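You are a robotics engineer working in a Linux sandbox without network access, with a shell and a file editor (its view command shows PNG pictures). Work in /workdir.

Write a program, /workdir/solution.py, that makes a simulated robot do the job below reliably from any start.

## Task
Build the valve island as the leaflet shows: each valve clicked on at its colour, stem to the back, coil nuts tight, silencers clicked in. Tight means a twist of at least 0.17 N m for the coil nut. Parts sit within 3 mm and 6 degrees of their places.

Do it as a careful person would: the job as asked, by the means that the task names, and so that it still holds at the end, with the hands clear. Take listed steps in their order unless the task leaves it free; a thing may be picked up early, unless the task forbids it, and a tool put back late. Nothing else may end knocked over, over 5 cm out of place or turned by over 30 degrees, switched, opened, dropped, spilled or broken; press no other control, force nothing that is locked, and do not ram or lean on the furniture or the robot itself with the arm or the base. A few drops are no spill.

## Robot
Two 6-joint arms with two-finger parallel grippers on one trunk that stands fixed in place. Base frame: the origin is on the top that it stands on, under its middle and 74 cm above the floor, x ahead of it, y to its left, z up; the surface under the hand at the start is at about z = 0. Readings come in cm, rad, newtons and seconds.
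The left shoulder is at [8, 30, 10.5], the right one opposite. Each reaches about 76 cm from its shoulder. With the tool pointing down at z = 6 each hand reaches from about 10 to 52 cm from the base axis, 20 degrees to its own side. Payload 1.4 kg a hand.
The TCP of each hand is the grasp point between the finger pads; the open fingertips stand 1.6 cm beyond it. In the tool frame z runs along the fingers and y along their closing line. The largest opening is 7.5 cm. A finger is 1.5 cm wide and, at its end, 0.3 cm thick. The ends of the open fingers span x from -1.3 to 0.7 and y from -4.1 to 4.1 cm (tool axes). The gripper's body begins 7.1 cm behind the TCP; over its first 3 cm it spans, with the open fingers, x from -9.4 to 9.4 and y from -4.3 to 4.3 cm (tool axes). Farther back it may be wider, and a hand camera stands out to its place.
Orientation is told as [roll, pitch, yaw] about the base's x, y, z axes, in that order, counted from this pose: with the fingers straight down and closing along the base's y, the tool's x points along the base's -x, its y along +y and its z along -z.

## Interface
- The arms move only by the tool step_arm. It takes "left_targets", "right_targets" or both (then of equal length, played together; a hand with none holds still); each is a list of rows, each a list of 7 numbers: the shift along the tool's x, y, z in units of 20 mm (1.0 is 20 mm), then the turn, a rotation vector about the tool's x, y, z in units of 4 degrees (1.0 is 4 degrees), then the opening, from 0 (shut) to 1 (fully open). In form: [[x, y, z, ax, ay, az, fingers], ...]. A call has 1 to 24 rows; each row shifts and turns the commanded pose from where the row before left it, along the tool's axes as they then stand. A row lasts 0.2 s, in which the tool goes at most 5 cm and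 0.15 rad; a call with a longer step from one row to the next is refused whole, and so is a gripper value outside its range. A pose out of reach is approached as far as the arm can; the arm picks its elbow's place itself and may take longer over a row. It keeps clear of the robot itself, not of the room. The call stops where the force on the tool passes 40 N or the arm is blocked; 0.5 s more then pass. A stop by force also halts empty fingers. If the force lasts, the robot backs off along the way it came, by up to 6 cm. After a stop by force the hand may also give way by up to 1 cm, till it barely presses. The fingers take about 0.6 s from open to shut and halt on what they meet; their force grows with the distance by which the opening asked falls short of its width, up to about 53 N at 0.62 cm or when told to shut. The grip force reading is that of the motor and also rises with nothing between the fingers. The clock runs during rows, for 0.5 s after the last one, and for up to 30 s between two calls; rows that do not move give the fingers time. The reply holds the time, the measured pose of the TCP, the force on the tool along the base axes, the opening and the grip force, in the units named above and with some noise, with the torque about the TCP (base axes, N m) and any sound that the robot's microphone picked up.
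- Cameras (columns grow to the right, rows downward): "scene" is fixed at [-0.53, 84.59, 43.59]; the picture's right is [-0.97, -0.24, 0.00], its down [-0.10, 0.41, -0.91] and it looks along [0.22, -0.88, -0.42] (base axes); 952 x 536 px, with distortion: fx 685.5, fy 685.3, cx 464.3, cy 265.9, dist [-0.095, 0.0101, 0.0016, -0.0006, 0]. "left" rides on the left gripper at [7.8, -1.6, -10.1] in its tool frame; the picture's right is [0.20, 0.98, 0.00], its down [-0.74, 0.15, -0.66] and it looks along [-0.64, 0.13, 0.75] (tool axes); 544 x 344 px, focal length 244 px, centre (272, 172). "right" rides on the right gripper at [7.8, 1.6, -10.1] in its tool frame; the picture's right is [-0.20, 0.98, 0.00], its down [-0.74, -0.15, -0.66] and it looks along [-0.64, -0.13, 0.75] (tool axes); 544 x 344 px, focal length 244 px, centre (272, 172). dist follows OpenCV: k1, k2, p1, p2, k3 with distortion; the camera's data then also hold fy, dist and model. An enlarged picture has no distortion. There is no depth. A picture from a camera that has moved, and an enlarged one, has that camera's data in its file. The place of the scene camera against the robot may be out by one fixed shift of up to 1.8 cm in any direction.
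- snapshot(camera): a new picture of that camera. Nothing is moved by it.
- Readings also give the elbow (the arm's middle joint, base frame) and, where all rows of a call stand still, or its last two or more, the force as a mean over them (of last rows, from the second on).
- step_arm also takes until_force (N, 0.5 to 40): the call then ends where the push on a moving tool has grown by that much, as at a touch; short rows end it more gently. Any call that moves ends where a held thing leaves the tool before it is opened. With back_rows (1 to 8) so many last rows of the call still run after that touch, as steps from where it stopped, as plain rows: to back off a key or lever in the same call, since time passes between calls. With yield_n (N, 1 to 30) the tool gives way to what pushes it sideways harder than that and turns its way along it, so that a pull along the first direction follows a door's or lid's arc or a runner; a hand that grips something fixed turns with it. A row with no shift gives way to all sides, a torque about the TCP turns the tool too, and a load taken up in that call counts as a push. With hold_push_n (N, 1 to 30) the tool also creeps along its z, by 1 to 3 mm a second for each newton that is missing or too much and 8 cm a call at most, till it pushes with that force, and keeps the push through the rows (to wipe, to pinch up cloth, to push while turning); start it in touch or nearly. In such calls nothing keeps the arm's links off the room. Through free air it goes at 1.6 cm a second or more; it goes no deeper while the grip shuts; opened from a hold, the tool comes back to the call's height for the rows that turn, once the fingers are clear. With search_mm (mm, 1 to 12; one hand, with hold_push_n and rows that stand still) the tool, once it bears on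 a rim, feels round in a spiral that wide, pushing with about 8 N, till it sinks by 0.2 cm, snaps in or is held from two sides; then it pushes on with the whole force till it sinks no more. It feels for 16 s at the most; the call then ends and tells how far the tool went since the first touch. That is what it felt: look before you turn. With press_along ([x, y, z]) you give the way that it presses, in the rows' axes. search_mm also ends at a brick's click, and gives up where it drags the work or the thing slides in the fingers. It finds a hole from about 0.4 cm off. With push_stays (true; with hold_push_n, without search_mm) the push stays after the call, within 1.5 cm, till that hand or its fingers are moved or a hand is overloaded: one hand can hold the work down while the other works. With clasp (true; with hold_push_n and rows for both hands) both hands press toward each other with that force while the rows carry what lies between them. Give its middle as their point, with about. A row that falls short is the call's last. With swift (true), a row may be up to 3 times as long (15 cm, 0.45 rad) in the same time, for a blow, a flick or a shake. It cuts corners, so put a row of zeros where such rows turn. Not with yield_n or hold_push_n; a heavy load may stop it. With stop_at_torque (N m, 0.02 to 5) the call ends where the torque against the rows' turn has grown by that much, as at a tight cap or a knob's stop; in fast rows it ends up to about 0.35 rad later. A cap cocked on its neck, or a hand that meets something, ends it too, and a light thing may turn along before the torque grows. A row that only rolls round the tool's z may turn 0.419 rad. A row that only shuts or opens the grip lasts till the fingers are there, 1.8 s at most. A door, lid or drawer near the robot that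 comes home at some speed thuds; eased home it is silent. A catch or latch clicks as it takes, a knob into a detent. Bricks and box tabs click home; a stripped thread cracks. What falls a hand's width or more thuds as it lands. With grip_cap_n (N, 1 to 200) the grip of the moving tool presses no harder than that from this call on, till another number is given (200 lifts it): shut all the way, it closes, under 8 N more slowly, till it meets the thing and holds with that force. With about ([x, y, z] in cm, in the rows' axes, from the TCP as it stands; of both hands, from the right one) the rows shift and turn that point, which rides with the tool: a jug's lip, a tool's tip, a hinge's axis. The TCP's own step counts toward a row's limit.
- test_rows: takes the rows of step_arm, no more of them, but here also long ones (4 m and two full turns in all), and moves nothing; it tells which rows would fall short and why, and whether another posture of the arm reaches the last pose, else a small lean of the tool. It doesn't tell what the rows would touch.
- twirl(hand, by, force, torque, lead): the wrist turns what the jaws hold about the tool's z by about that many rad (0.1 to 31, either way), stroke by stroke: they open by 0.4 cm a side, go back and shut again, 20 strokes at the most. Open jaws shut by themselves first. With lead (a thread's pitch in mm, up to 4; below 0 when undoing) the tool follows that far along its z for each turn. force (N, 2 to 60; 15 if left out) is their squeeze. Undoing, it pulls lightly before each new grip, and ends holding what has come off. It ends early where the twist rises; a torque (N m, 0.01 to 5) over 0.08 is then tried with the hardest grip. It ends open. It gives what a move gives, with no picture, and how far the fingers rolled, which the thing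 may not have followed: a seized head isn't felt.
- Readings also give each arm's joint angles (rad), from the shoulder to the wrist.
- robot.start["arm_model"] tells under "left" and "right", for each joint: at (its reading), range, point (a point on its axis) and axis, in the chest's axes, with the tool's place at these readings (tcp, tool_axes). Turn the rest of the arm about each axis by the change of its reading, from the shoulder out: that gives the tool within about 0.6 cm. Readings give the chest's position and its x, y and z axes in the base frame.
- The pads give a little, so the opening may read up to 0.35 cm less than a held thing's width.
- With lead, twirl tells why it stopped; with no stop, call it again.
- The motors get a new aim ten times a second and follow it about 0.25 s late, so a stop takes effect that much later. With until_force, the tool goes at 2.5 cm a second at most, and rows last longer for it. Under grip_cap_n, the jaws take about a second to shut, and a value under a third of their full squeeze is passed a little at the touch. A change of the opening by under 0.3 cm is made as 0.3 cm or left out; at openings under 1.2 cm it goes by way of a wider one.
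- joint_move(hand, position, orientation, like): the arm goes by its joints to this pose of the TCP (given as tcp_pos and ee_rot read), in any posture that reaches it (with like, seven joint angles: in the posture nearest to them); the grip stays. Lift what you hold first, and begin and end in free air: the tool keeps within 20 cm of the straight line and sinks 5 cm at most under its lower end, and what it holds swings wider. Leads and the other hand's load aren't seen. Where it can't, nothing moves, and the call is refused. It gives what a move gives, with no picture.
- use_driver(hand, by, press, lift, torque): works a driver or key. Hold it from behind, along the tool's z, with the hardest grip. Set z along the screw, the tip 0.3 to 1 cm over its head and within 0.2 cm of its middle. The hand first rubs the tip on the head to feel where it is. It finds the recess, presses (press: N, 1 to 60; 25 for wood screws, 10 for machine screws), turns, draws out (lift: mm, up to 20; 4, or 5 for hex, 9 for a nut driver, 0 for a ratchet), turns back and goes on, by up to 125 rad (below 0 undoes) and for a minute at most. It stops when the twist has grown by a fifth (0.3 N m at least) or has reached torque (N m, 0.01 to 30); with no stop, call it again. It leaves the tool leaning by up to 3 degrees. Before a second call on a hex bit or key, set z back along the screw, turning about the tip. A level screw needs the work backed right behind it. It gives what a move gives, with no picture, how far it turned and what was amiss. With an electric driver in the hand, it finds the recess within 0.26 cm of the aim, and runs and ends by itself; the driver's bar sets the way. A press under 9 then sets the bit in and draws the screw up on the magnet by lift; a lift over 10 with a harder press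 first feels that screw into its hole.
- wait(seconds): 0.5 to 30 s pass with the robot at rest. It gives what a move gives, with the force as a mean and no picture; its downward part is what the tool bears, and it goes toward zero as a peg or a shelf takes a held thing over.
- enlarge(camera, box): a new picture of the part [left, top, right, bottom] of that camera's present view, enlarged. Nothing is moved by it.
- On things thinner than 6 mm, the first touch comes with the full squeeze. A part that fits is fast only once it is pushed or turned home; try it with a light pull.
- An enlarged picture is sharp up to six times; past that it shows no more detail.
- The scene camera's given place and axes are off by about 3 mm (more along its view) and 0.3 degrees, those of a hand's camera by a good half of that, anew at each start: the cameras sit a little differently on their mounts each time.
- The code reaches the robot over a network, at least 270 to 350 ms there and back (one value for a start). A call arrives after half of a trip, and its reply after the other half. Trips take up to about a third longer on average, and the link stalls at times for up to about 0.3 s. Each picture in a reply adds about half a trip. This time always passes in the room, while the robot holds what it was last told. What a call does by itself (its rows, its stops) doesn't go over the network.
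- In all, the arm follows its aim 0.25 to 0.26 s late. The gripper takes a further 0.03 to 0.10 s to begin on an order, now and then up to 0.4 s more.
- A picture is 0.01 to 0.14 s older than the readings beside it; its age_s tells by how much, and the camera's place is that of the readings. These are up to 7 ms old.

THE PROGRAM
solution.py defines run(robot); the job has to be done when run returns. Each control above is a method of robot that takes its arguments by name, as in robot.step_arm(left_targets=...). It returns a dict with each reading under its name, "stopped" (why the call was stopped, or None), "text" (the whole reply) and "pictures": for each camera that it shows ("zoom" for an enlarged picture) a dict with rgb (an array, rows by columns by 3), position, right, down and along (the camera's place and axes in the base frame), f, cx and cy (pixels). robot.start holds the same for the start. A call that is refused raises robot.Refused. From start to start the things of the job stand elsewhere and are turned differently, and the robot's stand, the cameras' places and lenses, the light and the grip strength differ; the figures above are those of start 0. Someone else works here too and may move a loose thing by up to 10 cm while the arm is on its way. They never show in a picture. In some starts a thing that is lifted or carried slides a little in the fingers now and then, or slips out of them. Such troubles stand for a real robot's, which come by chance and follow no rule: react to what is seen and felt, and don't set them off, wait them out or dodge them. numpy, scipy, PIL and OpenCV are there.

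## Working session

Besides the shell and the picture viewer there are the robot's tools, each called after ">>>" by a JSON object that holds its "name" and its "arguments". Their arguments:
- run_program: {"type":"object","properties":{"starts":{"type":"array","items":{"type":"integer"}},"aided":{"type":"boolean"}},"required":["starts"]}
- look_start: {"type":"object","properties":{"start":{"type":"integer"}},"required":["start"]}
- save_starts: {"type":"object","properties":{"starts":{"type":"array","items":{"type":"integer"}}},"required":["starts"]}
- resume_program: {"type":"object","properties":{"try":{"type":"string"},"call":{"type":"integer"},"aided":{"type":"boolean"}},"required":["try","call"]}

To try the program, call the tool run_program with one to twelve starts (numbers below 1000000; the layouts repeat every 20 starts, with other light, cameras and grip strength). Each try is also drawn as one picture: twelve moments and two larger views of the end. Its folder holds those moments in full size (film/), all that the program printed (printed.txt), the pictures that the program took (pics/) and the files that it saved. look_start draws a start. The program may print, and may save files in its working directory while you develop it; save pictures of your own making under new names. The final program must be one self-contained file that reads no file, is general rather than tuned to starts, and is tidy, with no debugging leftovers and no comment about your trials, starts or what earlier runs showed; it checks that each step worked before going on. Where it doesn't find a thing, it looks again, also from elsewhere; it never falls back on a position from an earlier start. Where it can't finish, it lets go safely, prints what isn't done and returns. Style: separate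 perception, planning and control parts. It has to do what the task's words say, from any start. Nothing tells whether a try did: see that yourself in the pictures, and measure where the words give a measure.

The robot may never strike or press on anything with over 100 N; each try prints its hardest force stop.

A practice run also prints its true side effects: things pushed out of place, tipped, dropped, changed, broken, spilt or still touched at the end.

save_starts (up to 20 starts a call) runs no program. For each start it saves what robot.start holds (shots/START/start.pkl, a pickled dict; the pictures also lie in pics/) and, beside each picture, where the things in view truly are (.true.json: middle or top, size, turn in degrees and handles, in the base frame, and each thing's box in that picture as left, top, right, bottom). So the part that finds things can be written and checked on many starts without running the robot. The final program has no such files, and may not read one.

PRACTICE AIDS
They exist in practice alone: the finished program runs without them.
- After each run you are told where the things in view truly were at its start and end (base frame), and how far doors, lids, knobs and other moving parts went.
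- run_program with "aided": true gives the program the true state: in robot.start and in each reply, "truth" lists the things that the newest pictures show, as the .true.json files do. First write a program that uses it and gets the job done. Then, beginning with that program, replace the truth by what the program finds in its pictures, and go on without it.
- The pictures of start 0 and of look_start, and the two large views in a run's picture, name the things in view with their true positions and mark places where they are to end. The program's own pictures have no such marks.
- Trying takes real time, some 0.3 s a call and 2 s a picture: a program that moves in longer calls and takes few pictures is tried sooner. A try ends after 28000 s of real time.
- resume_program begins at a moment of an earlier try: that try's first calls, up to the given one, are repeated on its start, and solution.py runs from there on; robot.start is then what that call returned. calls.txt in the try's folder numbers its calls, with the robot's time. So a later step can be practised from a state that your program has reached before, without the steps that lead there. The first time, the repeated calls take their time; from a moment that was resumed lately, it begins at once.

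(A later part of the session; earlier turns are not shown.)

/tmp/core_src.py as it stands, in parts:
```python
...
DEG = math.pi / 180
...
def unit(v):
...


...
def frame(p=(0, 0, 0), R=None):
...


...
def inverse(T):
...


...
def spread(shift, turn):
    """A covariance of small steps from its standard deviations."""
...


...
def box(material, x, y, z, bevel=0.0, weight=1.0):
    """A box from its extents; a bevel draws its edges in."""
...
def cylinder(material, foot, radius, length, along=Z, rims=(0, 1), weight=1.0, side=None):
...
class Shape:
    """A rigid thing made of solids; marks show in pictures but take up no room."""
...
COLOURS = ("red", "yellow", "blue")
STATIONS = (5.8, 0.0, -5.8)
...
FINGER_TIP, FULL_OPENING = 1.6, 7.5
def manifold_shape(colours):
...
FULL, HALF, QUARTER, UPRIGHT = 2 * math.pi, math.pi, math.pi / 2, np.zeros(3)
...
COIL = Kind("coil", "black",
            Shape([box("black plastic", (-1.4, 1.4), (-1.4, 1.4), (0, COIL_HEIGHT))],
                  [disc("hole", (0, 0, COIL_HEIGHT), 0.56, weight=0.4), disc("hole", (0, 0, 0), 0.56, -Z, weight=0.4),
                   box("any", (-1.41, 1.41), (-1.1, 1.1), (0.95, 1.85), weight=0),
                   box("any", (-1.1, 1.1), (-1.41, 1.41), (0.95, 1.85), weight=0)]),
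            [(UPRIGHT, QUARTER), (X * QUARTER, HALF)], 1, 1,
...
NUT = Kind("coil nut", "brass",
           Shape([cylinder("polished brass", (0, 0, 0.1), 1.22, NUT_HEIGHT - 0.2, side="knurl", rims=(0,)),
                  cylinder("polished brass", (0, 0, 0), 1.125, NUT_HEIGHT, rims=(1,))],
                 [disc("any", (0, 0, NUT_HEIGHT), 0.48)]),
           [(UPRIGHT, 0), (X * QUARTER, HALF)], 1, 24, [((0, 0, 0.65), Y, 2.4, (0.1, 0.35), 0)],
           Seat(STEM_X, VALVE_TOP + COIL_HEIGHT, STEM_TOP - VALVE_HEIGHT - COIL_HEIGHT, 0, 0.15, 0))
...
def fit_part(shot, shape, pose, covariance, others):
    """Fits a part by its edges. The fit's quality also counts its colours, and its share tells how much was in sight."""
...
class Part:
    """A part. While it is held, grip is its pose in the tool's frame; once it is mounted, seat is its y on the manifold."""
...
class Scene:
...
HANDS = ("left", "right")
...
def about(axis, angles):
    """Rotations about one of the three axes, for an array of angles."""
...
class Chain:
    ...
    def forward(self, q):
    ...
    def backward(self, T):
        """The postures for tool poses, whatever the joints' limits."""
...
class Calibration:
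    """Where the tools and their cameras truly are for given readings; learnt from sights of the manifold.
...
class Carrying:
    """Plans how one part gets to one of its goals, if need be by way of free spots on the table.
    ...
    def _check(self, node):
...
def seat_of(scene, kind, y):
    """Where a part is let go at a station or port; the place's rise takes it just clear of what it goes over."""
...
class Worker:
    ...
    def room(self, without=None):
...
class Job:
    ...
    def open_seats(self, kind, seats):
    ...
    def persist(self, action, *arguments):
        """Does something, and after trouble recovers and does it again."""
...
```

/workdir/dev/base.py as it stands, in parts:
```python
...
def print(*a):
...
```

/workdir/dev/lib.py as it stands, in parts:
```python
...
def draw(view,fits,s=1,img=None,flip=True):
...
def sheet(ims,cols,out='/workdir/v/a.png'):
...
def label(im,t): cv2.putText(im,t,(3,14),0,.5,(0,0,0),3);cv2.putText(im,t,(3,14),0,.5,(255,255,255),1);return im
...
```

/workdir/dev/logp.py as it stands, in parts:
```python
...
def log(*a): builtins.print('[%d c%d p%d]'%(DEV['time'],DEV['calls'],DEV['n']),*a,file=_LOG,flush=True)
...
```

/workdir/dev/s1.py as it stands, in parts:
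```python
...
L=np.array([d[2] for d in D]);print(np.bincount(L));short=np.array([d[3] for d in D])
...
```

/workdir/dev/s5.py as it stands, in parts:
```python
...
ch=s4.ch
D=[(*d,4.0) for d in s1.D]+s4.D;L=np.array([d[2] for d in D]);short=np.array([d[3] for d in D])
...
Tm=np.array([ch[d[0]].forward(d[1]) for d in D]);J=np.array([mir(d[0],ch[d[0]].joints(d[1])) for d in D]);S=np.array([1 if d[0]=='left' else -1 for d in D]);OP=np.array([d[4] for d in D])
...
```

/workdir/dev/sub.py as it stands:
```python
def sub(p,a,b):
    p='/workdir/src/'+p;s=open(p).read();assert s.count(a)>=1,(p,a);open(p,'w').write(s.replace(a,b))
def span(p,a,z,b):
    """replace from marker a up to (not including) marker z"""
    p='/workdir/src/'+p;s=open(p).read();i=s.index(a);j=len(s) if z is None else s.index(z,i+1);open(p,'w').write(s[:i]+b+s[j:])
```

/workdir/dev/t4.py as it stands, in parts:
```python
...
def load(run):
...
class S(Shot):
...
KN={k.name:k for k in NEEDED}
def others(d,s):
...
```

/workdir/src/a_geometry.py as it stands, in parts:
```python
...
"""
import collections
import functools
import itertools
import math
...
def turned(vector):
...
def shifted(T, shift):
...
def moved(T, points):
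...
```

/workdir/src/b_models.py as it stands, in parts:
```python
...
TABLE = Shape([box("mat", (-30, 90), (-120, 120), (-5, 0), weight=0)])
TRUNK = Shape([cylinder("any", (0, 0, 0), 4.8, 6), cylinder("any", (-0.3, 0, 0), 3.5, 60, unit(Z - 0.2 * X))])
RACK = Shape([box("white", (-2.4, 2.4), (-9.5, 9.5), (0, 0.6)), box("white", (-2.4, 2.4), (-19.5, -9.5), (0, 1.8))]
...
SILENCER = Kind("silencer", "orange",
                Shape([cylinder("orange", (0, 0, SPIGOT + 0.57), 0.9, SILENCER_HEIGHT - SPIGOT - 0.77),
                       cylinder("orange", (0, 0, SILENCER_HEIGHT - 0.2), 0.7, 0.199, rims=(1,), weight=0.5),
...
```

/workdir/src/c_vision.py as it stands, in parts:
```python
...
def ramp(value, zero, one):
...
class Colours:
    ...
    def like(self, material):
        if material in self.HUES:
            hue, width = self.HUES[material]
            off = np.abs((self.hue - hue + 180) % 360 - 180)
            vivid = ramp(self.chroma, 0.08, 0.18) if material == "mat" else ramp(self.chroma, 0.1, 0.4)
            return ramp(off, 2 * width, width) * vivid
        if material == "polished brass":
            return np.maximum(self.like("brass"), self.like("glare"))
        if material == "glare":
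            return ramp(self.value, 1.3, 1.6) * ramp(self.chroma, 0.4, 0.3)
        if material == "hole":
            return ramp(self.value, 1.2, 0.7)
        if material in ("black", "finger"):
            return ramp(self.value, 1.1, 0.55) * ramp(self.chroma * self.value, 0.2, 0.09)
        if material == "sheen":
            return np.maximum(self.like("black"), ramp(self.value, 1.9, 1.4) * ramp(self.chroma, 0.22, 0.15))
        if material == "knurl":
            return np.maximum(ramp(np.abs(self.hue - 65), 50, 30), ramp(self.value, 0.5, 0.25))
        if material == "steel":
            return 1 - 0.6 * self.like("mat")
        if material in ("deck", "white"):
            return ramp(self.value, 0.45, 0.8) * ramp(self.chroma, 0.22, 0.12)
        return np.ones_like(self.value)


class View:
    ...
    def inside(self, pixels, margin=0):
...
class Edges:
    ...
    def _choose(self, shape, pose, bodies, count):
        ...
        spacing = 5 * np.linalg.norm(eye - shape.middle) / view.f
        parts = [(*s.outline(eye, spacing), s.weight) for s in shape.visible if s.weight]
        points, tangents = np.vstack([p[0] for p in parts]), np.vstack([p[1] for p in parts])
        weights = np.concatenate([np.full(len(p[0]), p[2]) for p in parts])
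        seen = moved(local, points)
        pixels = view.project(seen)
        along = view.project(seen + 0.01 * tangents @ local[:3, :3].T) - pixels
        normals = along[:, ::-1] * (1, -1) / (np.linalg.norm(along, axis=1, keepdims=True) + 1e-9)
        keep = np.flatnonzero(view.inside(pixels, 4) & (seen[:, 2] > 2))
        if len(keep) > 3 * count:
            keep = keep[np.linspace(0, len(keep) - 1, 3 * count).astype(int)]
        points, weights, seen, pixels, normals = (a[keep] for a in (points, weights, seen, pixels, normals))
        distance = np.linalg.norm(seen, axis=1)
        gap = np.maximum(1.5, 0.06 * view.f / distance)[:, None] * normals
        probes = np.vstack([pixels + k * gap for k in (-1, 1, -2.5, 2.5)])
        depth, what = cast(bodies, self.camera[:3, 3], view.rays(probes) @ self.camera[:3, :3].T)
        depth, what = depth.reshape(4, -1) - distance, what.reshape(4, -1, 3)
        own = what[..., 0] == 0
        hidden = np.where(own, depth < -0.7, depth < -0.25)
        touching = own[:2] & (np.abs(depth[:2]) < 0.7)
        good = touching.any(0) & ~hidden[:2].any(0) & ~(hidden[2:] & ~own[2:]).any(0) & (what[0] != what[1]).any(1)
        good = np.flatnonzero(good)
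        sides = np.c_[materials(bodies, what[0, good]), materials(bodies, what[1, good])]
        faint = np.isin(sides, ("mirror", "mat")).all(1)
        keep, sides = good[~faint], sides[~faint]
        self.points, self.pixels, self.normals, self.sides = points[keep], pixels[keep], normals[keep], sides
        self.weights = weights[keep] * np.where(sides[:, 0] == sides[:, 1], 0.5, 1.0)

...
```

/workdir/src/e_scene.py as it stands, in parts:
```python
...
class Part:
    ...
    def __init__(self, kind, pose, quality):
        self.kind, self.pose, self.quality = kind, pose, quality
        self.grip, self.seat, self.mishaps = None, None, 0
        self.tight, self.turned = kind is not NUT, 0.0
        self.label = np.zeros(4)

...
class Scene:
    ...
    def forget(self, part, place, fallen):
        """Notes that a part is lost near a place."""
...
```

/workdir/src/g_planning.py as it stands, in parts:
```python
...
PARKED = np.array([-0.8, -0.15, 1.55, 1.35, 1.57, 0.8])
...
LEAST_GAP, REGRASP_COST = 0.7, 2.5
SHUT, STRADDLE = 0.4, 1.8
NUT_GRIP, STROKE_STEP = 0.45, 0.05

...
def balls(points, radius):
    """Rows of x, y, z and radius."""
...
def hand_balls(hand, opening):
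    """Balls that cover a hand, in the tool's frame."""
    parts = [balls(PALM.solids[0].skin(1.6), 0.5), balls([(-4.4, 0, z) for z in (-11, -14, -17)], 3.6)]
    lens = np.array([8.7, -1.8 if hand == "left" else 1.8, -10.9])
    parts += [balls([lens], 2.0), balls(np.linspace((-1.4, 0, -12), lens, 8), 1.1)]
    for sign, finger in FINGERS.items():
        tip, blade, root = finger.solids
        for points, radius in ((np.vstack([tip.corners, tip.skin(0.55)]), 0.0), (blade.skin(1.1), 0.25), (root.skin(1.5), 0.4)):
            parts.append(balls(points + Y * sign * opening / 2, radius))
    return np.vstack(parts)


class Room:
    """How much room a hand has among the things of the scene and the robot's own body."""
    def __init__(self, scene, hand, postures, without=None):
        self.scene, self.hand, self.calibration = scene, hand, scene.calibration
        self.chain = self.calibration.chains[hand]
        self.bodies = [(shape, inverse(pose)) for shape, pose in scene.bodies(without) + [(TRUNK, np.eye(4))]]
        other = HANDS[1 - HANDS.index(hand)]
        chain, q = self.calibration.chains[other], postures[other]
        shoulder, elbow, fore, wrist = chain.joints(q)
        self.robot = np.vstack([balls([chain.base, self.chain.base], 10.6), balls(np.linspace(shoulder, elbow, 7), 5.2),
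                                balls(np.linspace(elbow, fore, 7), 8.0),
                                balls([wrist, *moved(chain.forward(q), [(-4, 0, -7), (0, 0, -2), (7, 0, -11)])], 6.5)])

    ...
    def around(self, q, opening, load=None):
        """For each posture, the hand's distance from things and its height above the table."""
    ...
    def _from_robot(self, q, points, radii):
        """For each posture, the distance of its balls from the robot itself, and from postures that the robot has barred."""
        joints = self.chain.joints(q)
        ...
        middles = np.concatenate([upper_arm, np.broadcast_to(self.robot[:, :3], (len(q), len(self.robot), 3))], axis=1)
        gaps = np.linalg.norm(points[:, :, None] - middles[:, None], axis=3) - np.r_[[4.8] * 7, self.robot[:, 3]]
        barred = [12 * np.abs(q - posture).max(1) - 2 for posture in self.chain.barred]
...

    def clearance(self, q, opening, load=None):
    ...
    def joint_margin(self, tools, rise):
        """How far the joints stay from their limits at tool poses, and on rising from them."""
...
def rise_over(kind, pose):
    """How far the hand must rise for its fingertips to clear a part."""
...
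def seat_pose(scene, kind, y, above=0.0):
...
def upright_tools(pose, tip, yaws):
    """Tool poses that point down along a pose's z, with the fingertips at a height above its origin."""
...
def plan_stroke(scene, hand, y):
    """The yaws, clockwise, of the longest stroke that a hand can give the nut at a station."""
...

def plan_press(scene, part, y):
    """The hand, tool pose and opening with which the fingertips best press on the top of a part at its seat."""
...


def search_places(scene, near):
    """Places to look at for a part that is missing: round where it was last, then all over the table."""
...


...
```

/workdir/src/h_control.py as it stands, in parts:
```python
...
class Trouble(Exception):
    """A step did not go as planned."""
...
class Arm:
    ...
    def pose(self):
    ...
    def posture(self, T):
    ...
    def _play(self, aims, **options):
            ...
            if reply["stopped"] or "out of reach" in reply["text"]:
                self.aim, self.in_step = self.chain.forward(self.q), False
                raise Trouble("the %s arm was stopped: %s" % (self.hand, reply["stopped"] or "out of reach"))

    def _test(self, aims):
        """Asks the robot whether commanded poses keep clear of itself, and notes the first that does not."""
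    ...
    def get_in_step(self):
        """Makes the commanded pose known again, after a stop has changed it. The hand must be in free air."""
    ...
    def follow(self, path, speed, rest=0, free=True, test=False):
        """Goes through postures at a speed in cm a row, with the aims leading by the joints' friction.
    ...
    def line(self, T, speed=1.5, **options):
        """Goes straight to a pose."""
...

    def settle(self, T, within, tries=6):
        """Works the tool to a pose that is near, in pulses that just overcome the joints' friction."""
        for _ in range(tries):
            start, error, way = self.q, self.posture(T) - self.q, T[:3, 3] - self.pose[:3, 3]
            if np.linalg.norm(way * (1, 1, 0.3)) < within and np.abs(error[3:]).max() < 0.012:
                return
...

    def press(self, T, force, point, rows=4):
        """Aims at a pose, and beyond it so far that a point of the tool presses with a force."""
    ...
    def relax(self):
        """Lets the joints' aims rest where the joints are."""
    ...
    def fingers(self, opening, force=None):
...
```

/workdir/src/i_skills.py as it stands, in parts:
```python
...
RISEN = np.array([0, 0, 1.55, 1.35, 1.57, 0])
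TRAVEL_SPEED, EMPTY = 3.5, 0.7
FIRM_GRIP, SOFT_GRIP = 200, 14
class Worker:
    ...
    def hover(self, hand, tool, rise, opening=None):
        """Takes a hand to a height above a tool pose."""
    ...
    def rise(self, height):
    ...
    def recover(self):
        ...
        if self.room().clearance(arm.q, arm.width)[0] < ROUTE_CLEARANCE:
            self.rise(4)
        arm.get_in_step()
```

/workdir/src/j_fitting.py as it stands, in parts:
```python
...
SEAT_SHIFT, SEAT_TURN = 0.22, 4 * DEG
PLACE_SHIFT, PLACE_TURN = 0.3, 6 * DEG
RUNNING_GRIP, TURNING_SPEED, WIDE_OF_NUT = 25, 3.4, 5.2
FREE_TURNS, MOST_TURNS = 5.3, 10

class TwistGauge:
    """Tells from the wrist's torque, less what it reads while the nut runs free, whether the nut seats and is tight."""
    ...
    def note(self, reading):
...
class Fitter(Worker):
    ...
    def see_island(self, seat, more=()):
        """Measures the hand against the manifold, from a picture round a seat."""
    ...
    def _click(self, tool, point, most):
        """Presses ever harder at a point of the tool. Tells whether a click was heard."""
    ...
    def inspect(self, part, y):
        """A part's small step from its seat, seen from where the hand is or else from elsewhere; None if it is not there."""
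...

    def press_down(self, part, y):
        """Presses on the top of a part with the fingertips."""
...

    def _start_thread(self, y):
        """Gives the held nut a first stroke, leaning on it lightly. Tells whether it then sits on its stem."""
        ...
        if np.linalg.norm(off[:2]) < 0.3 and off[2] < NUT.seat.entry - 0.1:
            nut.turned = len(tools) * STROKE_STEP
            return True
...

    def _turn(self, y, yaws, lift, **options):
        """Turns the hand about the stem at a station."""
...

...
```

```bash
cd /workdir/dev; cat > t5.py <<'E'
from t4 import *
rng=np.random.default_rng(0);out={}
for run in sorted(glob.glob('../runs/031_start[468]')+['../runs/031_start11']):
    for i,d in enumerate(load(run)):
        if d['name'] not in KN: continue
        if d['name']!='silencer' and i%3: continue
        s=S(d);k=KN[d['name']]
        f=fit_part(s,k.shape,d['pose'],spread(.25,3*DEG),others(d,s))
        out[run[-7:],i]=(d['name'],d['n'],f.quality,f.pose)
pickle.dump(out,open('/tmp/%s.pkl'%sys.argv[1],'wb'))
if len(sys.argv)>2:
    old=pickle.load(open('/tmp/%s.pkl'%sys.argv[2],'rb'))
    for n in KN:
        K=[k for k in out if out[k][0]==n];a=np.array([old[k][2] for k in K]);b=np.array([out[k][2] for k in K]);sh=[np.linalg.norm((out[k][3]-old[k][3])[:3,3]) for k in K]
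        if K: print(n,len(K),np.percentile(a,[0,10,50]).round(2),np.percentile(b,[0,10,50]).round(2),np.percentile(sh,[50,90,100]).round(2))
    print([(k[0][-2:],out[k][1],round(old[k][2],2),round(out[k][2],2)) for k in out if out[k][0]=='silencer' and min(old[k][2],out[k][2])<.62])
E
python t5.py q0
python - <<'E'
from sub import *
sub('c_vision.py','''        if material == "glare":''','''        if material == "sinter":
            return np.maximum(self.like("orange"), self.like("brass") * ramp(self.value, 1.1, 0.8))
        if material == "glare":''')
sub('b_models.py','cylinder("orange"','cylinder("sinter"')
E
python t5.py q1 q0
python - <<'E'
from sub import *
sub('c_vision.py','''        keep = np.flatnonzero(view.inside(pixels, 4) & (seen[:, 2] > 2))''','''        aslant = np.linalg.norm(np.cross(tangents @ local[:3, :3].T, seen), axis=1) / np.linalg.norm(seen, axis=1)
        keep = np.flatnonzero(view.inside(pixels, 4) & (seen[:, 2] > 2))''')
sub('c_vision.py','''        distance = np.linalg.norm(seen, axis=1)
        gap''','''        distance, slack = np.linalg.norm(seen, axis=1), 0.7 / np.maximum(aslant[keep], 0.4)
        gap''')
sub('c_vision.py','np.where(own, depth < -0.7, depth < -0.25)','np.where(own, depth < -slack, depth < -0.25)')
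sub('c_vision.py','(np.abs(depth[:2]) < 0.7)','(np.abs(depth[:2]) < slack)')
E
python t5.py q2 q1
```

```text
gasket 19 [0.59 0.62 0.9 ] [0.59 0.62 0.9 ] [0. 0. 0.]
red valve 11 [0.76 0.81 0.85] [0.76 0.81 0.85] [0. 0. 0.]
yellow valve 16 [0.72 0.75 0.83] [0.72 0.75 0.83] [0. 0. 0.]
blue valve 6 [0.78 0.8  0.85] [0.78 0.8  0.85] [0. 0. 0.]
coil 29 [0.78 0.84 0.9 ] [0.78 0.84 0.9 ] [0. 0. 0.]
coil nut 30 [0.77 0.81 0.88] [0.77 0.81 0.88] [0. 0. 0.]
silencer 64 [0.38 0.43 0.8 ] [0.46 0.76 0.86] [0.   0.02 0.6 ]
[('11', 113, np.float64(0.62), np.float64(0.85)), ('11', 114, np.float64(0.55), np.float64(0.69)), ('11', 118, np.float64(0.46), np.float64(0.46)), ('11', 123, np.float64(0.61), np.float64(0.76)), ('t4', 112, np.float64(0.58), np.float64(0.58)), ('t4', 117, np.float64(0.61), np.float64(0.87)), ('t6', 111, np.float64(0.49), np.float64(0.83)), ('t6', 113, np.float64(0.42), np.float64(0.82)), ('t6', 115, np.float64(0.44), np.float64(0.81)), ('t6', 117, np.float64(0.43), np.float64(0.82)), ('t6', 119, np.float64(0.43), np.float64(0.82)), ('t6', 121, np.float64(0.43), np.float64(0.81)), ('t6', 123, np.float64(0.42), np.float64(0.81)), ('t6', 125, np.float64(0.48), np.float64(0.81)), ('t8', 100, np.float64(0.52), np.float64(0.86)), ('t8', 102, np.float64(0.61), np.float64(0.88)), ('t8', 103, np.float64(0.38), np.float64(0.71)), ('t8', 110, np.float64(0.54), np.float64(0.85)), ('t8', 114, np.float64(0.54), np.float64(0.85)), ('t8', 117, np.float64(0.39), np.float64(0.88))]
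gasket 19 [0.59 0.62 0.9 ] [0.59 0.62 0.9 ] [0. 0. 0.]
red valve 11 [0.76 0.81 0.85] [0.76 0.81 0.85] [0.   0.   0.01]
yellow valve 16 [0.72 0.75 0.83] [0.72 0.75 0.83] [0.   0.   0.02]
blue valve 6 [0.78 0.8  0.85] [0.78 0.8  0.85] [0. 0. 0.]
coil 29 [0.78 0.84 0.9 ] [0.8  0.84 0.9 ] [0.   0.01 0.11]
coil nut 30 [0.77 0.81 0.88] [0.75 0.81 0.88] [0.   0.05 0.11]
silencer 64 [0.46 0.76 0.86] [0.46 0.74 0.85] [0.01 0.03 0.06]
[('11', 118, np.float64(0.46), np.float64(0.46)), ('t4', 112, np.float64(0.58), np.float64(0.58))]
```

```bash
cd /workdir/dev; cat > t6.py <<'E'
from t4 import *
ims=[]
for r,n in((6,111),(8,103),(11,118),(4,112)):
    d=[d for d in load('../runs/031_start%d'%r) if d['n']==n][-1];s=S(d)
    f=fit_part(s,KN[d['name']].shape,d['pose'],spread(.25,3*DEG),others(d,s));ims.append(label(draw(s.view,[f]),'%d %d %.2f %.2f'%(r,n,f.quality,d['q'])))
sheet(ims,2)
E
python t6.py
```

```text
(no output)
```

View /workdir/v/a.png

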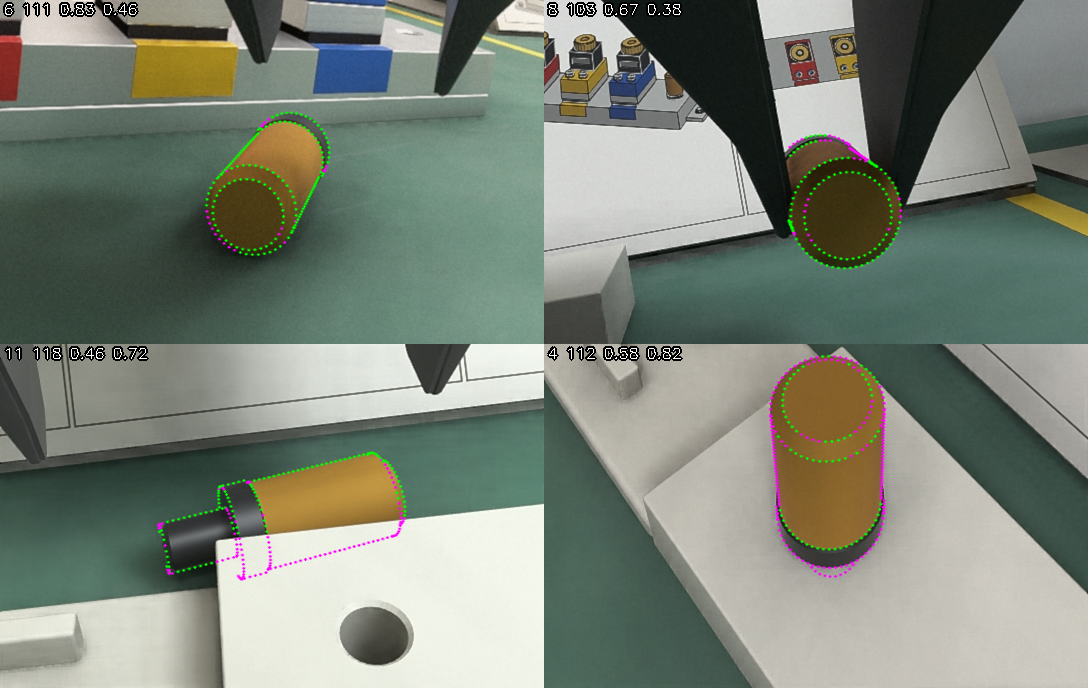

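```bash
cd /workdir; grep -h "locate failed" runs/029*/log.txt runs/031*/log.txt | grep -v "tilt 91" | cut -c1-150; grep -v "every row" runs/031_start5/log.txt | awk '/STATE p9/,0' | grep -E "take|TROUBLE|TEXT|find|locate" | cut -c1-220; grep -v "every row" runs/031_start6/log.txt | awk '/STATE p9/,/STATE p10/' | grep -E "take|TROUBLE|TEXT|find|locate" | cut -c1-220; grep -v "every row" runs/031_start4/log.txt | grep -B6 -A12 STOPPED | grep -v push| cut -c1-190
```

```text
[363 c170 p41] locate failed 0.02 0.99 [40.77 18.18  1.6 ] TRUTH [38.8, 18.4, 1.6] yaw 36.0 tilt 90 err [ 2.62  0.97 -0.01]
[233 c102 p29] locate failed 0.20 0.45 [22.62 -7.9   1.6 ] TRUTH [19.2, -2.2, 2.8] yaw -89.0 tilt 0 err [ 3.42 -5.7  -1.2 ]
[648 c306 p59] locate failed 0.01 1.00 [ 20.34 -19.22   1.33] TRUTH [26.9, -25.1, 1.4] yaw -162.0 tilt 0 err [-6.56  5.88 -0.07]
[929 c442 p84] locate failed 0.23 1.00 [ 3.42 16.4   0.63] TRUTH [2.9, 16.5, 0.7] yaw -3.0 tilt 0 err [ 0.52 -0.1  -0.07]
[829 c422 p82] locate failed 0.00 1.00 [21.89 19.64  0.64] TRUTH [29.0, 15.5, 0.7] yaw 11.0 tilt 0 err [-7.11  4.14 -0.06]
[145 c49 p16] locate failed 0.55 1.00 [46.65  8.78  1.61] TRUTH [48.2, 8.8, 1.6] yaw -90.0 tilt 0 err [-1.55 -0.02  0.01]
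[897 c435 p83]    TEXT right hand would fall short: row 21, 22 (row 21: the arm would meet the robot's body; short by 3.6 cm and 0.209 rad; another posture of the arm reaches the last pose)
[897 c435 p83] TROUBLE the right arm would meet the robot
[929 c442 p84] locate failed 0.23 1.00 [ 3.42 16.4   0.63] TRUTH [2.9, 16.5, 0.7] yaw -3.0 tilt 0 err [ 0.52 -0.1  -0.07]
[929 c442 p84] TROUBLE the coil nut is not where it was
[932 c445 p85] find coil nut [ 3.42 16.4   0.  ] 1 0
[941 c448 p86] take coil nut left shift [ 0.01  0.53 -0.  ] tilt 0 open 4.4 q 0.83 TRUTH [37.6, 24.3, 0.7] yaw -37.0 tilt 0 err [ 0.14  0.44 -0.07] -> 5.8
[1260 c558 p93]    TEXT right hand would fall short: row 20 (row 20: the arm would meet the robot's body; short by 0.5 cm and 0.0 rad; no clear posture reaches the last pose from here)
[1260 c558 p93] TROUBLE the right arm would meet the robot
[1260 c559 p93]    TEXT right hand would fall short: row 14, 15 (row 14: the arm would meet the robot's body; short by 4.9 cm and 0.052 rad; no clear posture reaches the last pose from here)
[1260 c559 p93] TROUBLE the right arm would meet the robot
[1280 c563 p94] take coil nut right shift [0.4  0.4  0.02] tilt 0 open 4.4 q 0.66 TRUTH [2.9, 16.5, 0.7] yaw -3.0 tilt 0 err [ 0.38 -0.15 -0.01] -> -5.8
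[1281 c564 p94]    TEXT right hand out of reach, approached as far as the arm can: row 1 (row 1: the arm would meet the robot's body; short by 0.4 cm and 0.017 rad)
[1281 c564 p94] TROUBLE the right arm was stopped: out of reach
[1282 c565 p94]    TEXT right hand out of reach, approached as far as the arm can: row 1 (row 1: the arm would meet the robot's body; short by 1.6 cm and 0.035 rad)
[1282 c565 p94] TROUBLE the right arm was stopped: out of reach
[1283 c566 p94]    TEXT right hand out of reach, approached as far as the arm can: row 1 (row 1: the arm would meet the robot's body; short by 1.8 cm and 0.035 rad)
[1283 c566 p94] TROUBLE the right arm was stopped: out of reach
[1285 c567 p94]    TEXT right hand out of reach, approached as far as the arm can: row 1 (row 1: the arm would meet the robot's body; short by 1.8 cm and 0.035 rad)
[1285 c567 p94] TROUBLE the right arm was stopped: out of reach
[1286 c568 p94]    TEXT right hand out of reach, approached as far as the arm can: row 1 (row 1: the arm would meet the robot's body; short by 1.7 cm and 0.035 rad)
[1286 c568 p94] TROUBLE the right arm was stopped: out of reach
[1287 c569 p94]    TEXT right hand out of reach, approached as far as the arm can: row 1 (row 1: the arm would meet the robot's body; short by 1.7 cm and 0.035 rad)
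[1287 c569 p94] TROUBLE the right arm was stopped: out of reach
[768 c389 p79] take coil nut right shift [-0.52  0.3   0.01] tilt 0 open 4.4 q 0.77 TRUTH [13.3, 12.0, 0.7] yaw -121.0 tilt 0 err [-0.39  0.49 -0.05] -> -5.8
[777 c395 p79]    TEXT right hand out of reach, approached as far as the arm can: row 1 (row 1: the arm would meet the robot's body; short by 0.5 cm and 0.017 rad)
[777 c395 p79] TROUBLE the right arm was stopped: out of reach
[785 c400 p80] take coil nut right shift [-0.12  0.04  0.03] tilt 0 open 4.4 q 0.74 TRUTH [13.3, 12.0, 0.7] yaw -121.0 tilt 0 err [-0.51  0.53 -0.02] -> -5.8
[791 c404 p80]    TEXT right hand out of reach, approached as far as the arm can: row 1 (row 1: the arm would meet the robot's body; short by 0.9 cm and 0.017 rad)
[791 c404 p80] TROUBLE the right arm was stopped: out of reach
[799 c409 p81] take coil nut right shift [ 0.13 -0.06  0.02] tilt 0 open 4.4 q 0.76 TRUTH [13.3, 12.0, 0.7] yaw -121.0 tilt 0 err [-0.37  0.47 -0.  ] -> -5.8
[805 c413 p81]    TEXT right hand out of reach, approached as far as the arm can: row 1 (row 1: the arm would meet the robot's body; short by 0.6 cm and 0.017 rad)
[805 c413 p81] TROUBLE the right arm was stopped: out of reach
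[829 c422 p82] locate failed 0.00 1.00 [21.89 19.64  0.64] TRUTH [29.0, 15.5, 0.7] yaw 11.0 tilt 0 err [-7.11  4.14 -0.06]
[829 c422 p82] TROUBLE the coil nut is not where it was
[833 c425 p83] find coil nut [21.89 19.64  0.  ] 1 0
[844 c428 p84] take coil nut left shift [ 0.34 -0.32  0.02] tilt 7 open 4.4 q 0.83 TRUTH [13.3, 12.0, 0.7] yaw -121.0 tilt 0 err [-0.03  0.15  0.01] -> 5.8
[449 c203 p40]    TEXT heard: snap
[456 c207 p41]   off seat red valve q 0.90 0.90 share 0.94 [ 0.   -0.01  0.04  0.51  0.46 -0.01] TRUTH [29.2, 3.6, 6.4] yaw -90.0 tilt 0 err [-0.14 -0.07 -0.01]
[456 c207 p41] STATE p4
[472 c213 p42] take yellow valve left shift [-0.03 -0.03 -0.1 ] tilt 15 open 7.5 q 0.85 TRUTH [40.3, 11.3, 3.4] yaw -63.0 tilt 0 err [ 0.01 -0.11 -0.17] -> 0.0
[482 c218 p42]   at grasp [-0.13  0.06  0.01] width 5.55 5.6 56.6
[486 c219 p42]    STOPPED step_arm stopped in row 12 (left hand): the held thing left the tool; the commanded pose is now the measured one
[486 c219 p42] TROUBLE the left arm was stopped: stopped in row 12 (left hand): the held thing left the tool; the commanded pose is now the measured one
[491 c224 p43] find yellow valve [39.99 11.39  0.  ] 1 0
[497 c227 p44] take yellow valve left shift [-0.15  0.03 -0.02] tilt 0 open 5.2 q 0.88 TRUTH [38.5, 12.0, 3.4] yaw -42.0 tilt 0 err [-0.15  0.   -0.12] -> 0.0
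[505 c231 p44]   at grasp [0.07 0.09 0.19] width 3.16 3.2 56.2
[509 c233 p45]   grip q 0.89 share 0.99 [ 0.02 -0.01  0.15 -0.51  0.41 -0.22]
[514 c236 p46]   grip q 0.88 share 0.99 [-0.    0.03  0.18  0.35 -2.49  0.06]
[521 c240 p47]   grip q 0.88 share 0.99 [-0.04  0.02 -0.01  0.01 -0.03 -0.05]
[521 c240 p47]   over [-0.04 -0.15  1.    0.13 -0.01 -0.14] TRUTH [29.1, -2.4, 7.3] yaw -90.0 tilt 1 err [0.02 0.13 0.05]
[532 c246 p47]   entered [ 0.16 -0.02  0.52 -0.04 -0.81  0.02] [-0.9, -1.3, 5.0]
--
[665 c315 p61] find coil [ 20.34 -10.22   0.  ] 1 0
[671 c319 p63] label [ 0.    0.   -2.11 -1.02] 34.53931038899671 TRUTH [42.1, -26.4, 1.4] yaw 125.0 tilt 0 err [ 0.17 -0.15 -0.22]
[677 c323 p65] label [ 0.   -2.11 -2.02 -1.  ] -234.92231100192953 TRUTH [42.1, -26.4, 1.4] yaw 125.0 tilt 0 err [ 0.02 -0.02 -0.37]
[682 c327 p67] label [ 0.   -2.11 -2.16 -2.  ] -235.1751500550274 TRUTH [42.1, -26.4, 1.4] yaw 125.0 tilt 0 err [-0.28 -0.15 -0.38]
[691 c331 p68] take coil right shift [-0.1  -0.14 -0.09] tilt 0 open 4.8 q 0.92 TRUTH [26.9, -25.1, 1.4] yaw -162.0 tilt 0 err [-0.15 -0.17 -0.11] -> -5.8
[703 c338 p68]   at grasp [-0.14 -0.01 -0.18] width 2.73 2.8 56.2
[705 c339 p68]    STOPPED step_arm stopped in row 10 (right hand): the held thing left the tool; the commanded pose is now the measured one
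[705 c339 p68] TROUBLE the right arm was stopped: stopped in row 10 (right hand): the held thing left the tool; the commanded pose is now the measured one
[711 c344 p69] find coil [ 26.47 -25.24   0.  ] 1 0
[719 c347 p70] take coil right shift [0.   0.02 0.03] tilt 0 open 4.8 q 0.89 TRUTH [32.8, -20.3, 1.4] yaw 30.0 tilt 0 err [-0.03  0.16 -0.16] -> -5.8
[725 c351 p70]   at grasp [ 0.07 -0.    0.12] width 2.73 2.8 55.6
[728 c353 p71]   grip q 0.91 share 0.99 [ 0.04 -0.    0.06  0.14  0.5   0.17]
[735 c356 p72]   grip q 0.87 share 0.99 [ 0.05 -0.02  0.4  -0.41 -5.11  0.3 ]
[743 c361 p73]   grip q 0.88 share 0.98 [ 0.04  0.02 -0.02  0.16 -1.11 -0.52]
[743 c361 p73]   over [ 0.11  0.17  3.94 -0.16 -1.66  0.88] TRUTH [30.2, -7.8, 11.4] yaw -89.0 tilt 2 err [ 0.02 -0.01 -0.06]
[752 c365 p73]   entered [ 0.12 -0.15  2.24 -1.05  0.21  0.08] [-0.1, 0.6, 0.8]
[763 c371 p74]   off seat coil q 0.70 0.70 share 0.90 [-0.   -0.01 -0.06 -0.15  0.38 -0.13] TRUTH [30.2, -8.0, 7.4] yaw -90.0 tilt 0 err [-0.04 -0.   -0.06]
[763 c371 p74] STATE p7
[768 c374 p75] take coil right shift [ 0.1  -0.05 -0.13] tilt 0 open 4.8 q 0.92 TRUTH [28.3, -25.8, 1.4] yaw -164.0 tilt 0 err [-0.06 -0.28 -0.14] -> 0.0
```

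```bash
cd /workdir/dev; python - <<'E'
from sub import *
sub('b_models.py','''TRUNK = Shape([cylinder("any", (0, 0, 0), 4.8, 6), cylinder("any", (-0.3, 0, 0), 3.5, 60, unit(Z - 0.2 * X))])''',
'''TRUNK = Shape([cylinder("any", (0, 0, 0), 5.2, 7), cylinder("any", (0, 0, 0), 3.7, 60, unit(Z - 0.25 * X))])
ARM_BASE = Shape([box("any", (-3.5, 3.5), (-10.3, 10.3), (0, 8.3))])''')
sub('g_planning.py','''    lens = np.array([8.7, -1.8 if hand == "left" else 1.8, -10.9])
    parts += [balls([lens], 2.0), balls(np.linspace((-1.4, 0, -12), lens, 8), 1.1)]''','''    lens = np.array([8.5, -1.8 if hand == "left" else 1.8, -10.9])
    parts += [balls([lens, lens - 1.5 * Z], 2.1), balls(np.linspace((-1.4, 0, -12), lens, 8), 1.1)]''')
sub('g_planning.py','''        self.bodies = [(shape, inverse(pose)) for shape, pose in scene.bodies(without) + [(TRUNK, np.eye(4))]]
''','''        fixed = [(TRUNK, np.eye(4))] + [(ARM_BASE, frame(chain.base)) for chain in self.calibration.chains.values()]
        self.bodies = [(shape, inverse(pose)) for shape, pose in scene.bodies(without) + fixed]
''')
sub('g_planning.py','''np.vstack([balls([chain.base, self.chain.base], 10.6), balls(np.linspace(shoulder, elbow, 7), 5.2),
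                                balls(np.linspace(elbow, fore, 7), 8.0),''','''np.vstack([balls(np.linspace(shoulder, elbow, 7), 5.0), balls(np.linspace(elbow, fore, 7), 8.0),''')
sub('g_planning.py','[4.8] * 7','[4.6] * 7')
sub('g_planning.py','"""For each posture, the distance of its balls from the robot itself, and from postures that the robot has barred."""','"""For each posture, the distance of its balls from the arms, and from postures that the robot has barred."""')
E
cat > s8.py <<'E'
from s5 import *
class Cal:
    chains=ch
    def tool(s,h,q): return ch[h].forward(q)
class Sc:
    calibration=Cal();manifold_shape=None
    def bodies(s,w): return []
old=np.array([-0.8, -0.4, 1.75, 1.35, 1.57, 0.8])
G=np.zeros(len(D))
for h in HANDS:
  for op in set(OP):
    I=[i for i,d in enumerate(D) if d[0]==h and d[4]==op];room=Room(Sc(),h,dict.fromkeys(HANDS,old))
    if I: G[I]=room.around(np.array([D[i][1] for i in I]),op)[0]
m=np.sort(G[(L>0)&(G>0)]).round(1);print('missed',len(m),(L>0).sum(),m[-50:]);m=np.sort(G[(L==0)&(G<0)]).round(1);print('false',len(m),np.percentile(m,[0,5,25,50]))
for i in np.flatnonzero((L>0)&(G>.6)): print(D[i][0],L[i],short[i],G[i].round(1),D[i][1].round(1),Tm[i,:3,3].round(1),J[i,2].round(0),J[i,3].round(0))
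E
python s8.py
```

```text
[1800  260   26]
missed 28 1170 [0.  0.  0.  0.1 0.1 0.1 0.2 0.2 0.2 0.2 0.2 0.2 0.2 0.3 0.3 0.3 0.3 0.4 0.4 0.4 0.5 0.6 0.6 0.6 0.8 1.2 1.3 1.3]
false 756 [-2.2 -1.4 -0.8 -0.5]
left 1 2.1 1.2 [ 1.9  0.8  1.3  1.3  2.3 -0.8] [  7.7 -10.2   4.5] [ -7. -14.  21.] [ -6. -12.  14.]
right 2 0.4 0.6 [ 1.6  0.6  1.2  1.3  1.6 -0.4] [8.1 9.7 7.9] [  5. -12.  32.] [  5. -13.  25.]
left 1 0.9 0.6 [1.5 0.3 1.9 1.5 1.4 0.4] [ 1.9 11.9  8.2] [ 8. -3. 26.] [ 7.  1. 20.]
left 1 0.8 0.8 [-0.1 -0.8  2.5  1.4  1.  -1.5] [15.7 25.7  8.9] [14. 31. 33.] [15. 31. 25.]
left 1 0.5 1.3 [ 0.5 -0.7  2.4  1.5  1.2 -1.9] [14.2 24.2  7.6] [16. 25. 32.] [15. 25. 25.]
left 1 0.4 1.3 [ 0.2 -0.5  2.4  1.4  1.5  0.6] [13.2 24.5  9.3] [21. 28. 32.] [20. 28. 25.]
```

```bash
cd /workdir/dev; cat > p2.py <<'E'
from lib import *
start=pickle.load(open('../shots/0/start.pkl','rb'))
cal=Calibration(start);cal.state[:3]=(30,0,0);sc=Scene(cal);sc.colours=COLOURS;sc.manifold_shape=manifold_shape(COLOURS);sc.clutter.unseen[:]=False;sc.clutter.unseen[0,-4:,-4:,:2]=True
def best(kind,x,y):
    p=Part(kind,frame((x,y,0),about(2,.4))@kind.rests[0][0],1);sc.parts=[p]
    c=Carrying(sc,p,[seat_of(sc,kind,0.)],np.zeros((3,3)))
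    N=np.flatnonzero(c.place==0);N=N[np.argsort(c.cost[N])];b=(np.inf,0)
    for n in N[:400]:
        if c.cost[n]>b[0]: break
        c._check(n);b=min(b,(c.cost[n],n))
    return b[0],(c.hand[b[1]],math.degrees(math.acos(-c.tool[b[1]][2,2])))
for x,y in((12.7,37.1),(13.4,23.1),(11.8,20.6),(14.6,26.8),(2.9,16.5),(13.6,20.4),(13.3,12)): print(x,y,best(NUT,x,y))
print('   '+''.join('%3d'%y for y in range(44,-1,-2)))
for x in range(20,-3,-2): print('%3d'%x+''.join('  .' if not np.isfinite((b:=best(NUT,x,y))[0]) else '%s%2d'%('LR'[b[1][0]],b[1][1]) for y in range(44,-1,-2)))
E
time python p2.py
```

```text
12.7 37.1 (np.float64(1.3062167305772476), (np.int64(0), 29.999999999999993))
13.4 23.1 (np.float64(0.2320359604792387), (np.int64(0), 7.500000000000013))
11.8 20.6 (np.float64(0.1231597651021743), (np.int64(0), 0.0))
14.6 26.8 (np.float64(0.5142224898223466), (np.int64(0), 14.999999999999996))
2.9 16.5 (np.float64(0.40517166239192587), (np.int64(1), 7.500000000000013))
13.6 20.4 (np.float64(0.0), (np.int64(0), 0.0))
13.3 12 (np.float64(0.0), (np.int64(0), 0.0))
    44 42 40 38 36 34 32 30 28 26 24 22 20 18 16 14 12 10  8  6  4  2  0
 20L 0L 0L 0L 0L 0L 0L 0L 0L 0L 0L 0L 0L 0L 0L 0L 0L 0L 0L 0L 0L 0L 0L 0
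 18L 0L 0L 0L 0L 0L 0L 0L 0L 0L 0L 0L 0L 0L 0L 0L 0L 0L 0L 0L 0L 0L 0L 0
 16L 0L 0L 0L 0L 0L 7L 7L 7L 0L 7L 0L 0L 0L 0L 0L 0L 0L 0L 0L 0L 0L 0L 0
 14L 0L 0L 0L 7L22L22L22L22L22L14L 7L 0L 0L 0L 0L 0L 0L 0L 0L 0L 0L 0L 0
 12L 0L 0L 7L22L37  .  .  .L37L22L22L 7L 0L 0L 0L 0L 0L 0L 0L 0L 0L 0L 0
 10L 0L 7L14  .  .  .  .  .  .  .  .  .L14L 7L 0L 0L 0L 0L 0L 0L 0L 0L 0
  8L 0L22  .  .  .  .  .  .  .  .  .  .  .L22L 0L 0L 0L 0L 0L 0R 0R 0R 7
  6L 0L29  .  .  .  .  .  .  .  .  .  .  .L14L 0L 0L 0L 0L 0R 0R14L22L22
  4L 0L29  .  .  .  .  .  .  .  .  .  .  .L14L 0L 0L 0L 0R 0L22  .  .  .
  2L 0L 7L14  .  .  .  .  .  .  .  .  .R14L 7L 0L 0L 0L 0R 0  .  .  .  .
  0L 0L 0L 0L22  .L37L37  .R37R37R30R22L 7L 0L 0L 0L 0L 0L14  .  .  .  .
 -2L 0L 0L 0L29L37L29L29L22L22L22L22L 7L 0L 0L 0L 0L 0L 0L 7L14  .  .  .
real	0m37.163s
user	0m56.301s
sys	0m0.172s
```

```bash
cd /workdir/dev; python - <<'E'
from sub import *
sub('g_planning.py','NUT_GRIP, STROKE_STEP = 0.45, 0.05','NUT_GRIP, STROKE_STEP = 0.5, 0.05')
span('g_planning.py','def plan_press(','def search_places','''def plan_upright(scene, part, y, tip, opening, yaw_step):
    """The hand and tool pose that best bring the fingertips down to a height on a part at its seat."""
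    tools, choices = upright_tools(seat_pose(scene, part.kind, y), tip, np.arange(0, FULL, yaw_step)), []
    for hand in HANDS:
        room = Room(scene, hand, dict.fromkeys(HANDS, PARKED), part)
        worth = np.minimum(room.joint_margin(tools, 5), 0.3 * room.clearance(scene.calibration.posture(hand, tools), opening))
        choices += [(min(w, 0.25) - 0.03 * T[0, 0], hand, T) for w, T in zip(worth, tools) if w > 0.02]
    return max(choices, key=lambda choice: choice[0], default=(0, None, None))[1:]


''')
sub('g_planning.py','SHUT, STRADDLE = 0.4, 1.8\n','')
sub('i_skills.py','TRAVEL_SPEED, EMPTY = 3.5, 0.7','TRAVEL_SPEED, SHUT, EMPTY = 3.5, 0.4, 0.7')
span('j_fitting.py','    def press_down(','    def _start_thread','''    def _come_down(self, part, y, tip, opening, yaw_step, above):
        """Brings the fingertips to some way above a height on a part at its seat. Returns the tool's pose for that height."""
        hand, tool = plan_upright(self.scene, part, y, tip, opening, yaw_step)
        if hand is None:
            raise Trouble("the %s cannot be reached on its seat" % part.kind.name)
        grasp = inverse(seat_pose(self.scene, part.kind, y)) @ tool
        self.hover(hand, tool, rise_over(part.kind, np.eye(4)), opening)
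        self.see_island(seat_pose(self.scene, part.kind, y))
        tool = seat_pose(self.scene, part.kind, y) @ grasp
        self.arm.line(shifted(tool, above * Z), 1.0, rest=1)
        self.arm.settle(shifted(tool, above * Z), 0.1, tries=3)
        return tool

    def press_down(self, part, y):
        """Presses on the top of a part with the fingertips."""
        kind = part.kind
        top, proud = kind.shape.solids[0].corners[:, 2].max(), part.pose[2, 3] - kind.seat.z
        tool = self._come_down(part, y, top, *((SHUT, 30 * DEG) if kind.round else (STRADDLE, HALF)), proud + 0.5)
        arm = self.arm
        arm.line(tool, 0.3, free=False)
        if kind.seat.push:
            arm.clicked = False
            self._click(tool, FINGER_TIP * Z, kind.seat.push)
        else:
            arm.press(tool, -5 * Z, FINGER_TIP * Z)
        arm.relax()
        self.rise(rise_over(kind, np.eye(4)))

    def square_up(self, coil, error):
        """Turns back a coil that has crept round its stem by an angle."""
        tool = self._come_down(coil, coil.seat, 1.6, WIDE_OF_COIL, QUARTER, 0)
        arm = self.arm
        arm.fingers(0, FIRM_GRIP)
        arm.line(tool @ turned(0.3 * error * Z), 0.5, rest=1, free=False)
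        arm.relax()
        arm.fingers(WIDE_OF_COIL)
        self.rise(rise_over(COIL, np.eye(4)))

''')
sub('j_fitting.py','RUNNING_GRIP, TURNING_SPEED, WIDE_OF_NUT = 25, 3.4, 5.2\nFREE_TURNS, MOST_TURNS = 5.3, 10','STRADDLE, WIDE_OF_COIL, WIDE_OF_NUT = 1.8, 4.4, 5.2\nRUNNING_GRIP, TURNING_SPEED = 25, 3.4\nTHREAD_PITCH, FREE_TURNS, MOST_TURNS = 0.1, 5.3, 10')
span('j_fitting.py','    def _turn(',None,'''    def _round_nut(self, nut, yaws, lift=0.0):
        """Tool poses for a grip on a nut, at the height to which it has come down."""
        return upright_tools(seat_pose(self.scene, NUT, nut.seat, max(0, nut.proud - 0.1)), NUT_GRIP + lift, yaws)

    def _turn(self, nut, yaws, lift, **options):
        self.arm.follow(self.arm.posture(self._round_nut(nut, yaws, lift)), TURNING_SPEED, **options)

    def _stroke(self, nut, yaws, gauge):
        """Grips the nut and turns it clockwise: lightly while it runs, and in small firm steps once it seats.

        Returns the yaws that were passed.
        """
        arm, done = self.arm, 1
        arm.settle(self._round_nut(nut, yaws[:1])[0], 0.2, tries=4, vertical=0.8)
        arm.fingers(0, FIRM_GRIP if gauge.seating else RUNNING_GRIP)
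        if abs(arm.width - 2.25) > 0.35:
            raise Trouble("the nut was not gripped well")
        while done < len(yaws) and not gauge.tight:
            seating = gauge.seating
            step = yaws[done:][:1 if seating else 12 if nut.turns > FREE_TURNS else 46]
            self._turn(nut, step, -0.05, free=False)
            turns = len(step) * STROKE_STEP / FULL
            done, nut.turns, nut.proud = done + len(step), nut.turns + turns, nut.proud - turns * THREAD_PITCH
            gauge.note(arm.twist)
            log("   twist %.2f" % arm.twist, gauge.seating, "%.2f" % nut.turns, "lead %.3f" % (arm.chain.backward(arm.aim) - arm.q)[5], arm.width, moved(inverse(seat_pose(self.scene, NUT, nut.seat)) @ arm.pose, FINGER_TIP * Z))  #dev
            if gauge.seating != seating:
                arm.fingers(0, FIRM_GRIP if gauge.seating else RUNNING_GRIP)
        if gauge.seating:
            arm.relax()
        arm.fingers(WIDE_OF_NUT)
        return yaws[:done]

    def _measure_nut(self, nut):
        off = self.inspect(nut, nut.seat)
        if off is None or np.abs(off[:2]).max() > 0.5:
            self.scene.forget(nut, nut.middle, True)
            raise Trouble("a coil nut is not on its stem")
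        nut.proud = max(0, off[2])
        nut.pose = seat_pose(self.scene, NUT, nut.seat, nut.proud)

    def _run_down(self, nut):
        """Turns a nut stroke by stroke until its twist is well over what is asked. Tells whether it came to that."""
        strokes, gauge = {hand: plan_stroke(self.scene, hand, nut.seat) for hand in HANDS}, TwistGauge()
        hand = max(HANDS, key=lambda hand: len(strokes[hand]) + 20 * (hand == self.arm.hand))
        if len(strokes[hand]) < 8:
            raise Trouble("no hand can turn a coil nut")
        yaws, limit = strokes[hand], nut.turns + MOST_TURNS
        self.hover(hand, self._round_nut(nut, yaws[:1])[0], 2.5, WIDE_OF_NUT)
        self.see_island(seat_pose(self.scene, NUT, nut.seat))
        self.arm.line(self._round_nut(nut, yaws[:1], 0.1)[0], 0.8, rest=1)
        while True:
            passed = self._stroke(nut, yaws, gauge)
            if gauge.tight or nut.turns > limit:
                break
            self._turn(nut, passed[::-1], 0.1, rest=1)
        self.rise(2.5)
        log("tighten", hand, len(yaws), gauge.tight, np.array(gauge.firm), nut.turns)  #dev
        return gauge.tight

    def tighten(self, nut):
        """Tightens a nut, and checks that it is down and that its coil has stayed square."""
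        self._measure_nut(nut)
        firm = self._run_down(nut)
        self._measure_nut(nut)
        if nut.proud > SEAT_SHIFT or not firm:
            raise Trouble("a coil nut is not tight")
        coil = next(part for part in self.scene.parts if part.kind is COIL and part.seat == nut.seat)
        off = self.inspect(coil, coil.seat)
        if off is not None and abs(off[5]) > SEAT_TURN:
            self.square_up(coil, off[5])
            raise Trouble("a coil has turned on its stem")
        nut.tight = True
''')
sub('j_fitting.py','nut.turned = len(tools) * STROKE_STEP','nut.turns = len(tools) * STROKE_STEP / FULL')
sub('e_scene.py','self.tight, self.turned = kind is not NUT, 0.0','self.tight, self.turns, self.proud = kind is not NUT, 0.0, 0.0')
sub('h_control.py','''    def settle(self, T, within, tries=6):
        """Works the tool to a pose that is near, in pulses that just overcome the joints' friction."""''','''    def settle(self, T, within, tries, vertical=0.3):
        """Works the tool to a pose that is near, in pulses that just overcome the joints' friction.

        A miss in height counts by the share that vertical gives.
        """''')
sub('h_control.py','way * (1, 1, 0.3)','way * (1, 1, vertical)')
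sub('h_control.py','''                self.aim, self.in_step = self.chain.forward(self.q), False
''','''                self.aim, self.in_step = self.chain.forward(self.q), False
                if "would meet" in reply["text"]:
                    self.chain.barred.append(self.q)
''')
sub('i_skills.py','''            self.rise(4)
        arm.get_in_step()''','''            self._back_off()
        arm.get_in_step()

    def _back_off(self):
        """Rises into free air; also to a side, if the robot itself is in the way."""
        for aside in (0 * X, X, -X, Y, -Y):
            with contextlib.suppress(Trouble):
                return self.arm.line(shifted(self.arm.pose, 4 * Z + 2.5 * aside), 1.0, rest=1, free=False, test=True)
        raise Trouble("the %s arm cannot rise" % self.arm.hand)''')
sub('a_geometry.py','import collections\n','import collections\nimport contextlib\n')
E
cat > e12.py <<'E'
def prepare(job):
    sc=job.scene
    for p in sc.parts:
        if p.mounted: p.pose=seat_pose(sc,p.kind,p.seat)
        if p.kind is NUT and p.mounted: p.tight=False;p.turns=6.3
    def build():
        job.persist(job.install,NUT,job.open_seats(NUT,STATIONS));return []
    job.build=build
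E
cd ..; dev/rb.sh 031_start11 p10 e12.py; grep -n "SHUT\|STRADDLE" src/g_planning.py
```

```text
runs/031_start11/state_p10.pkl call 528
```

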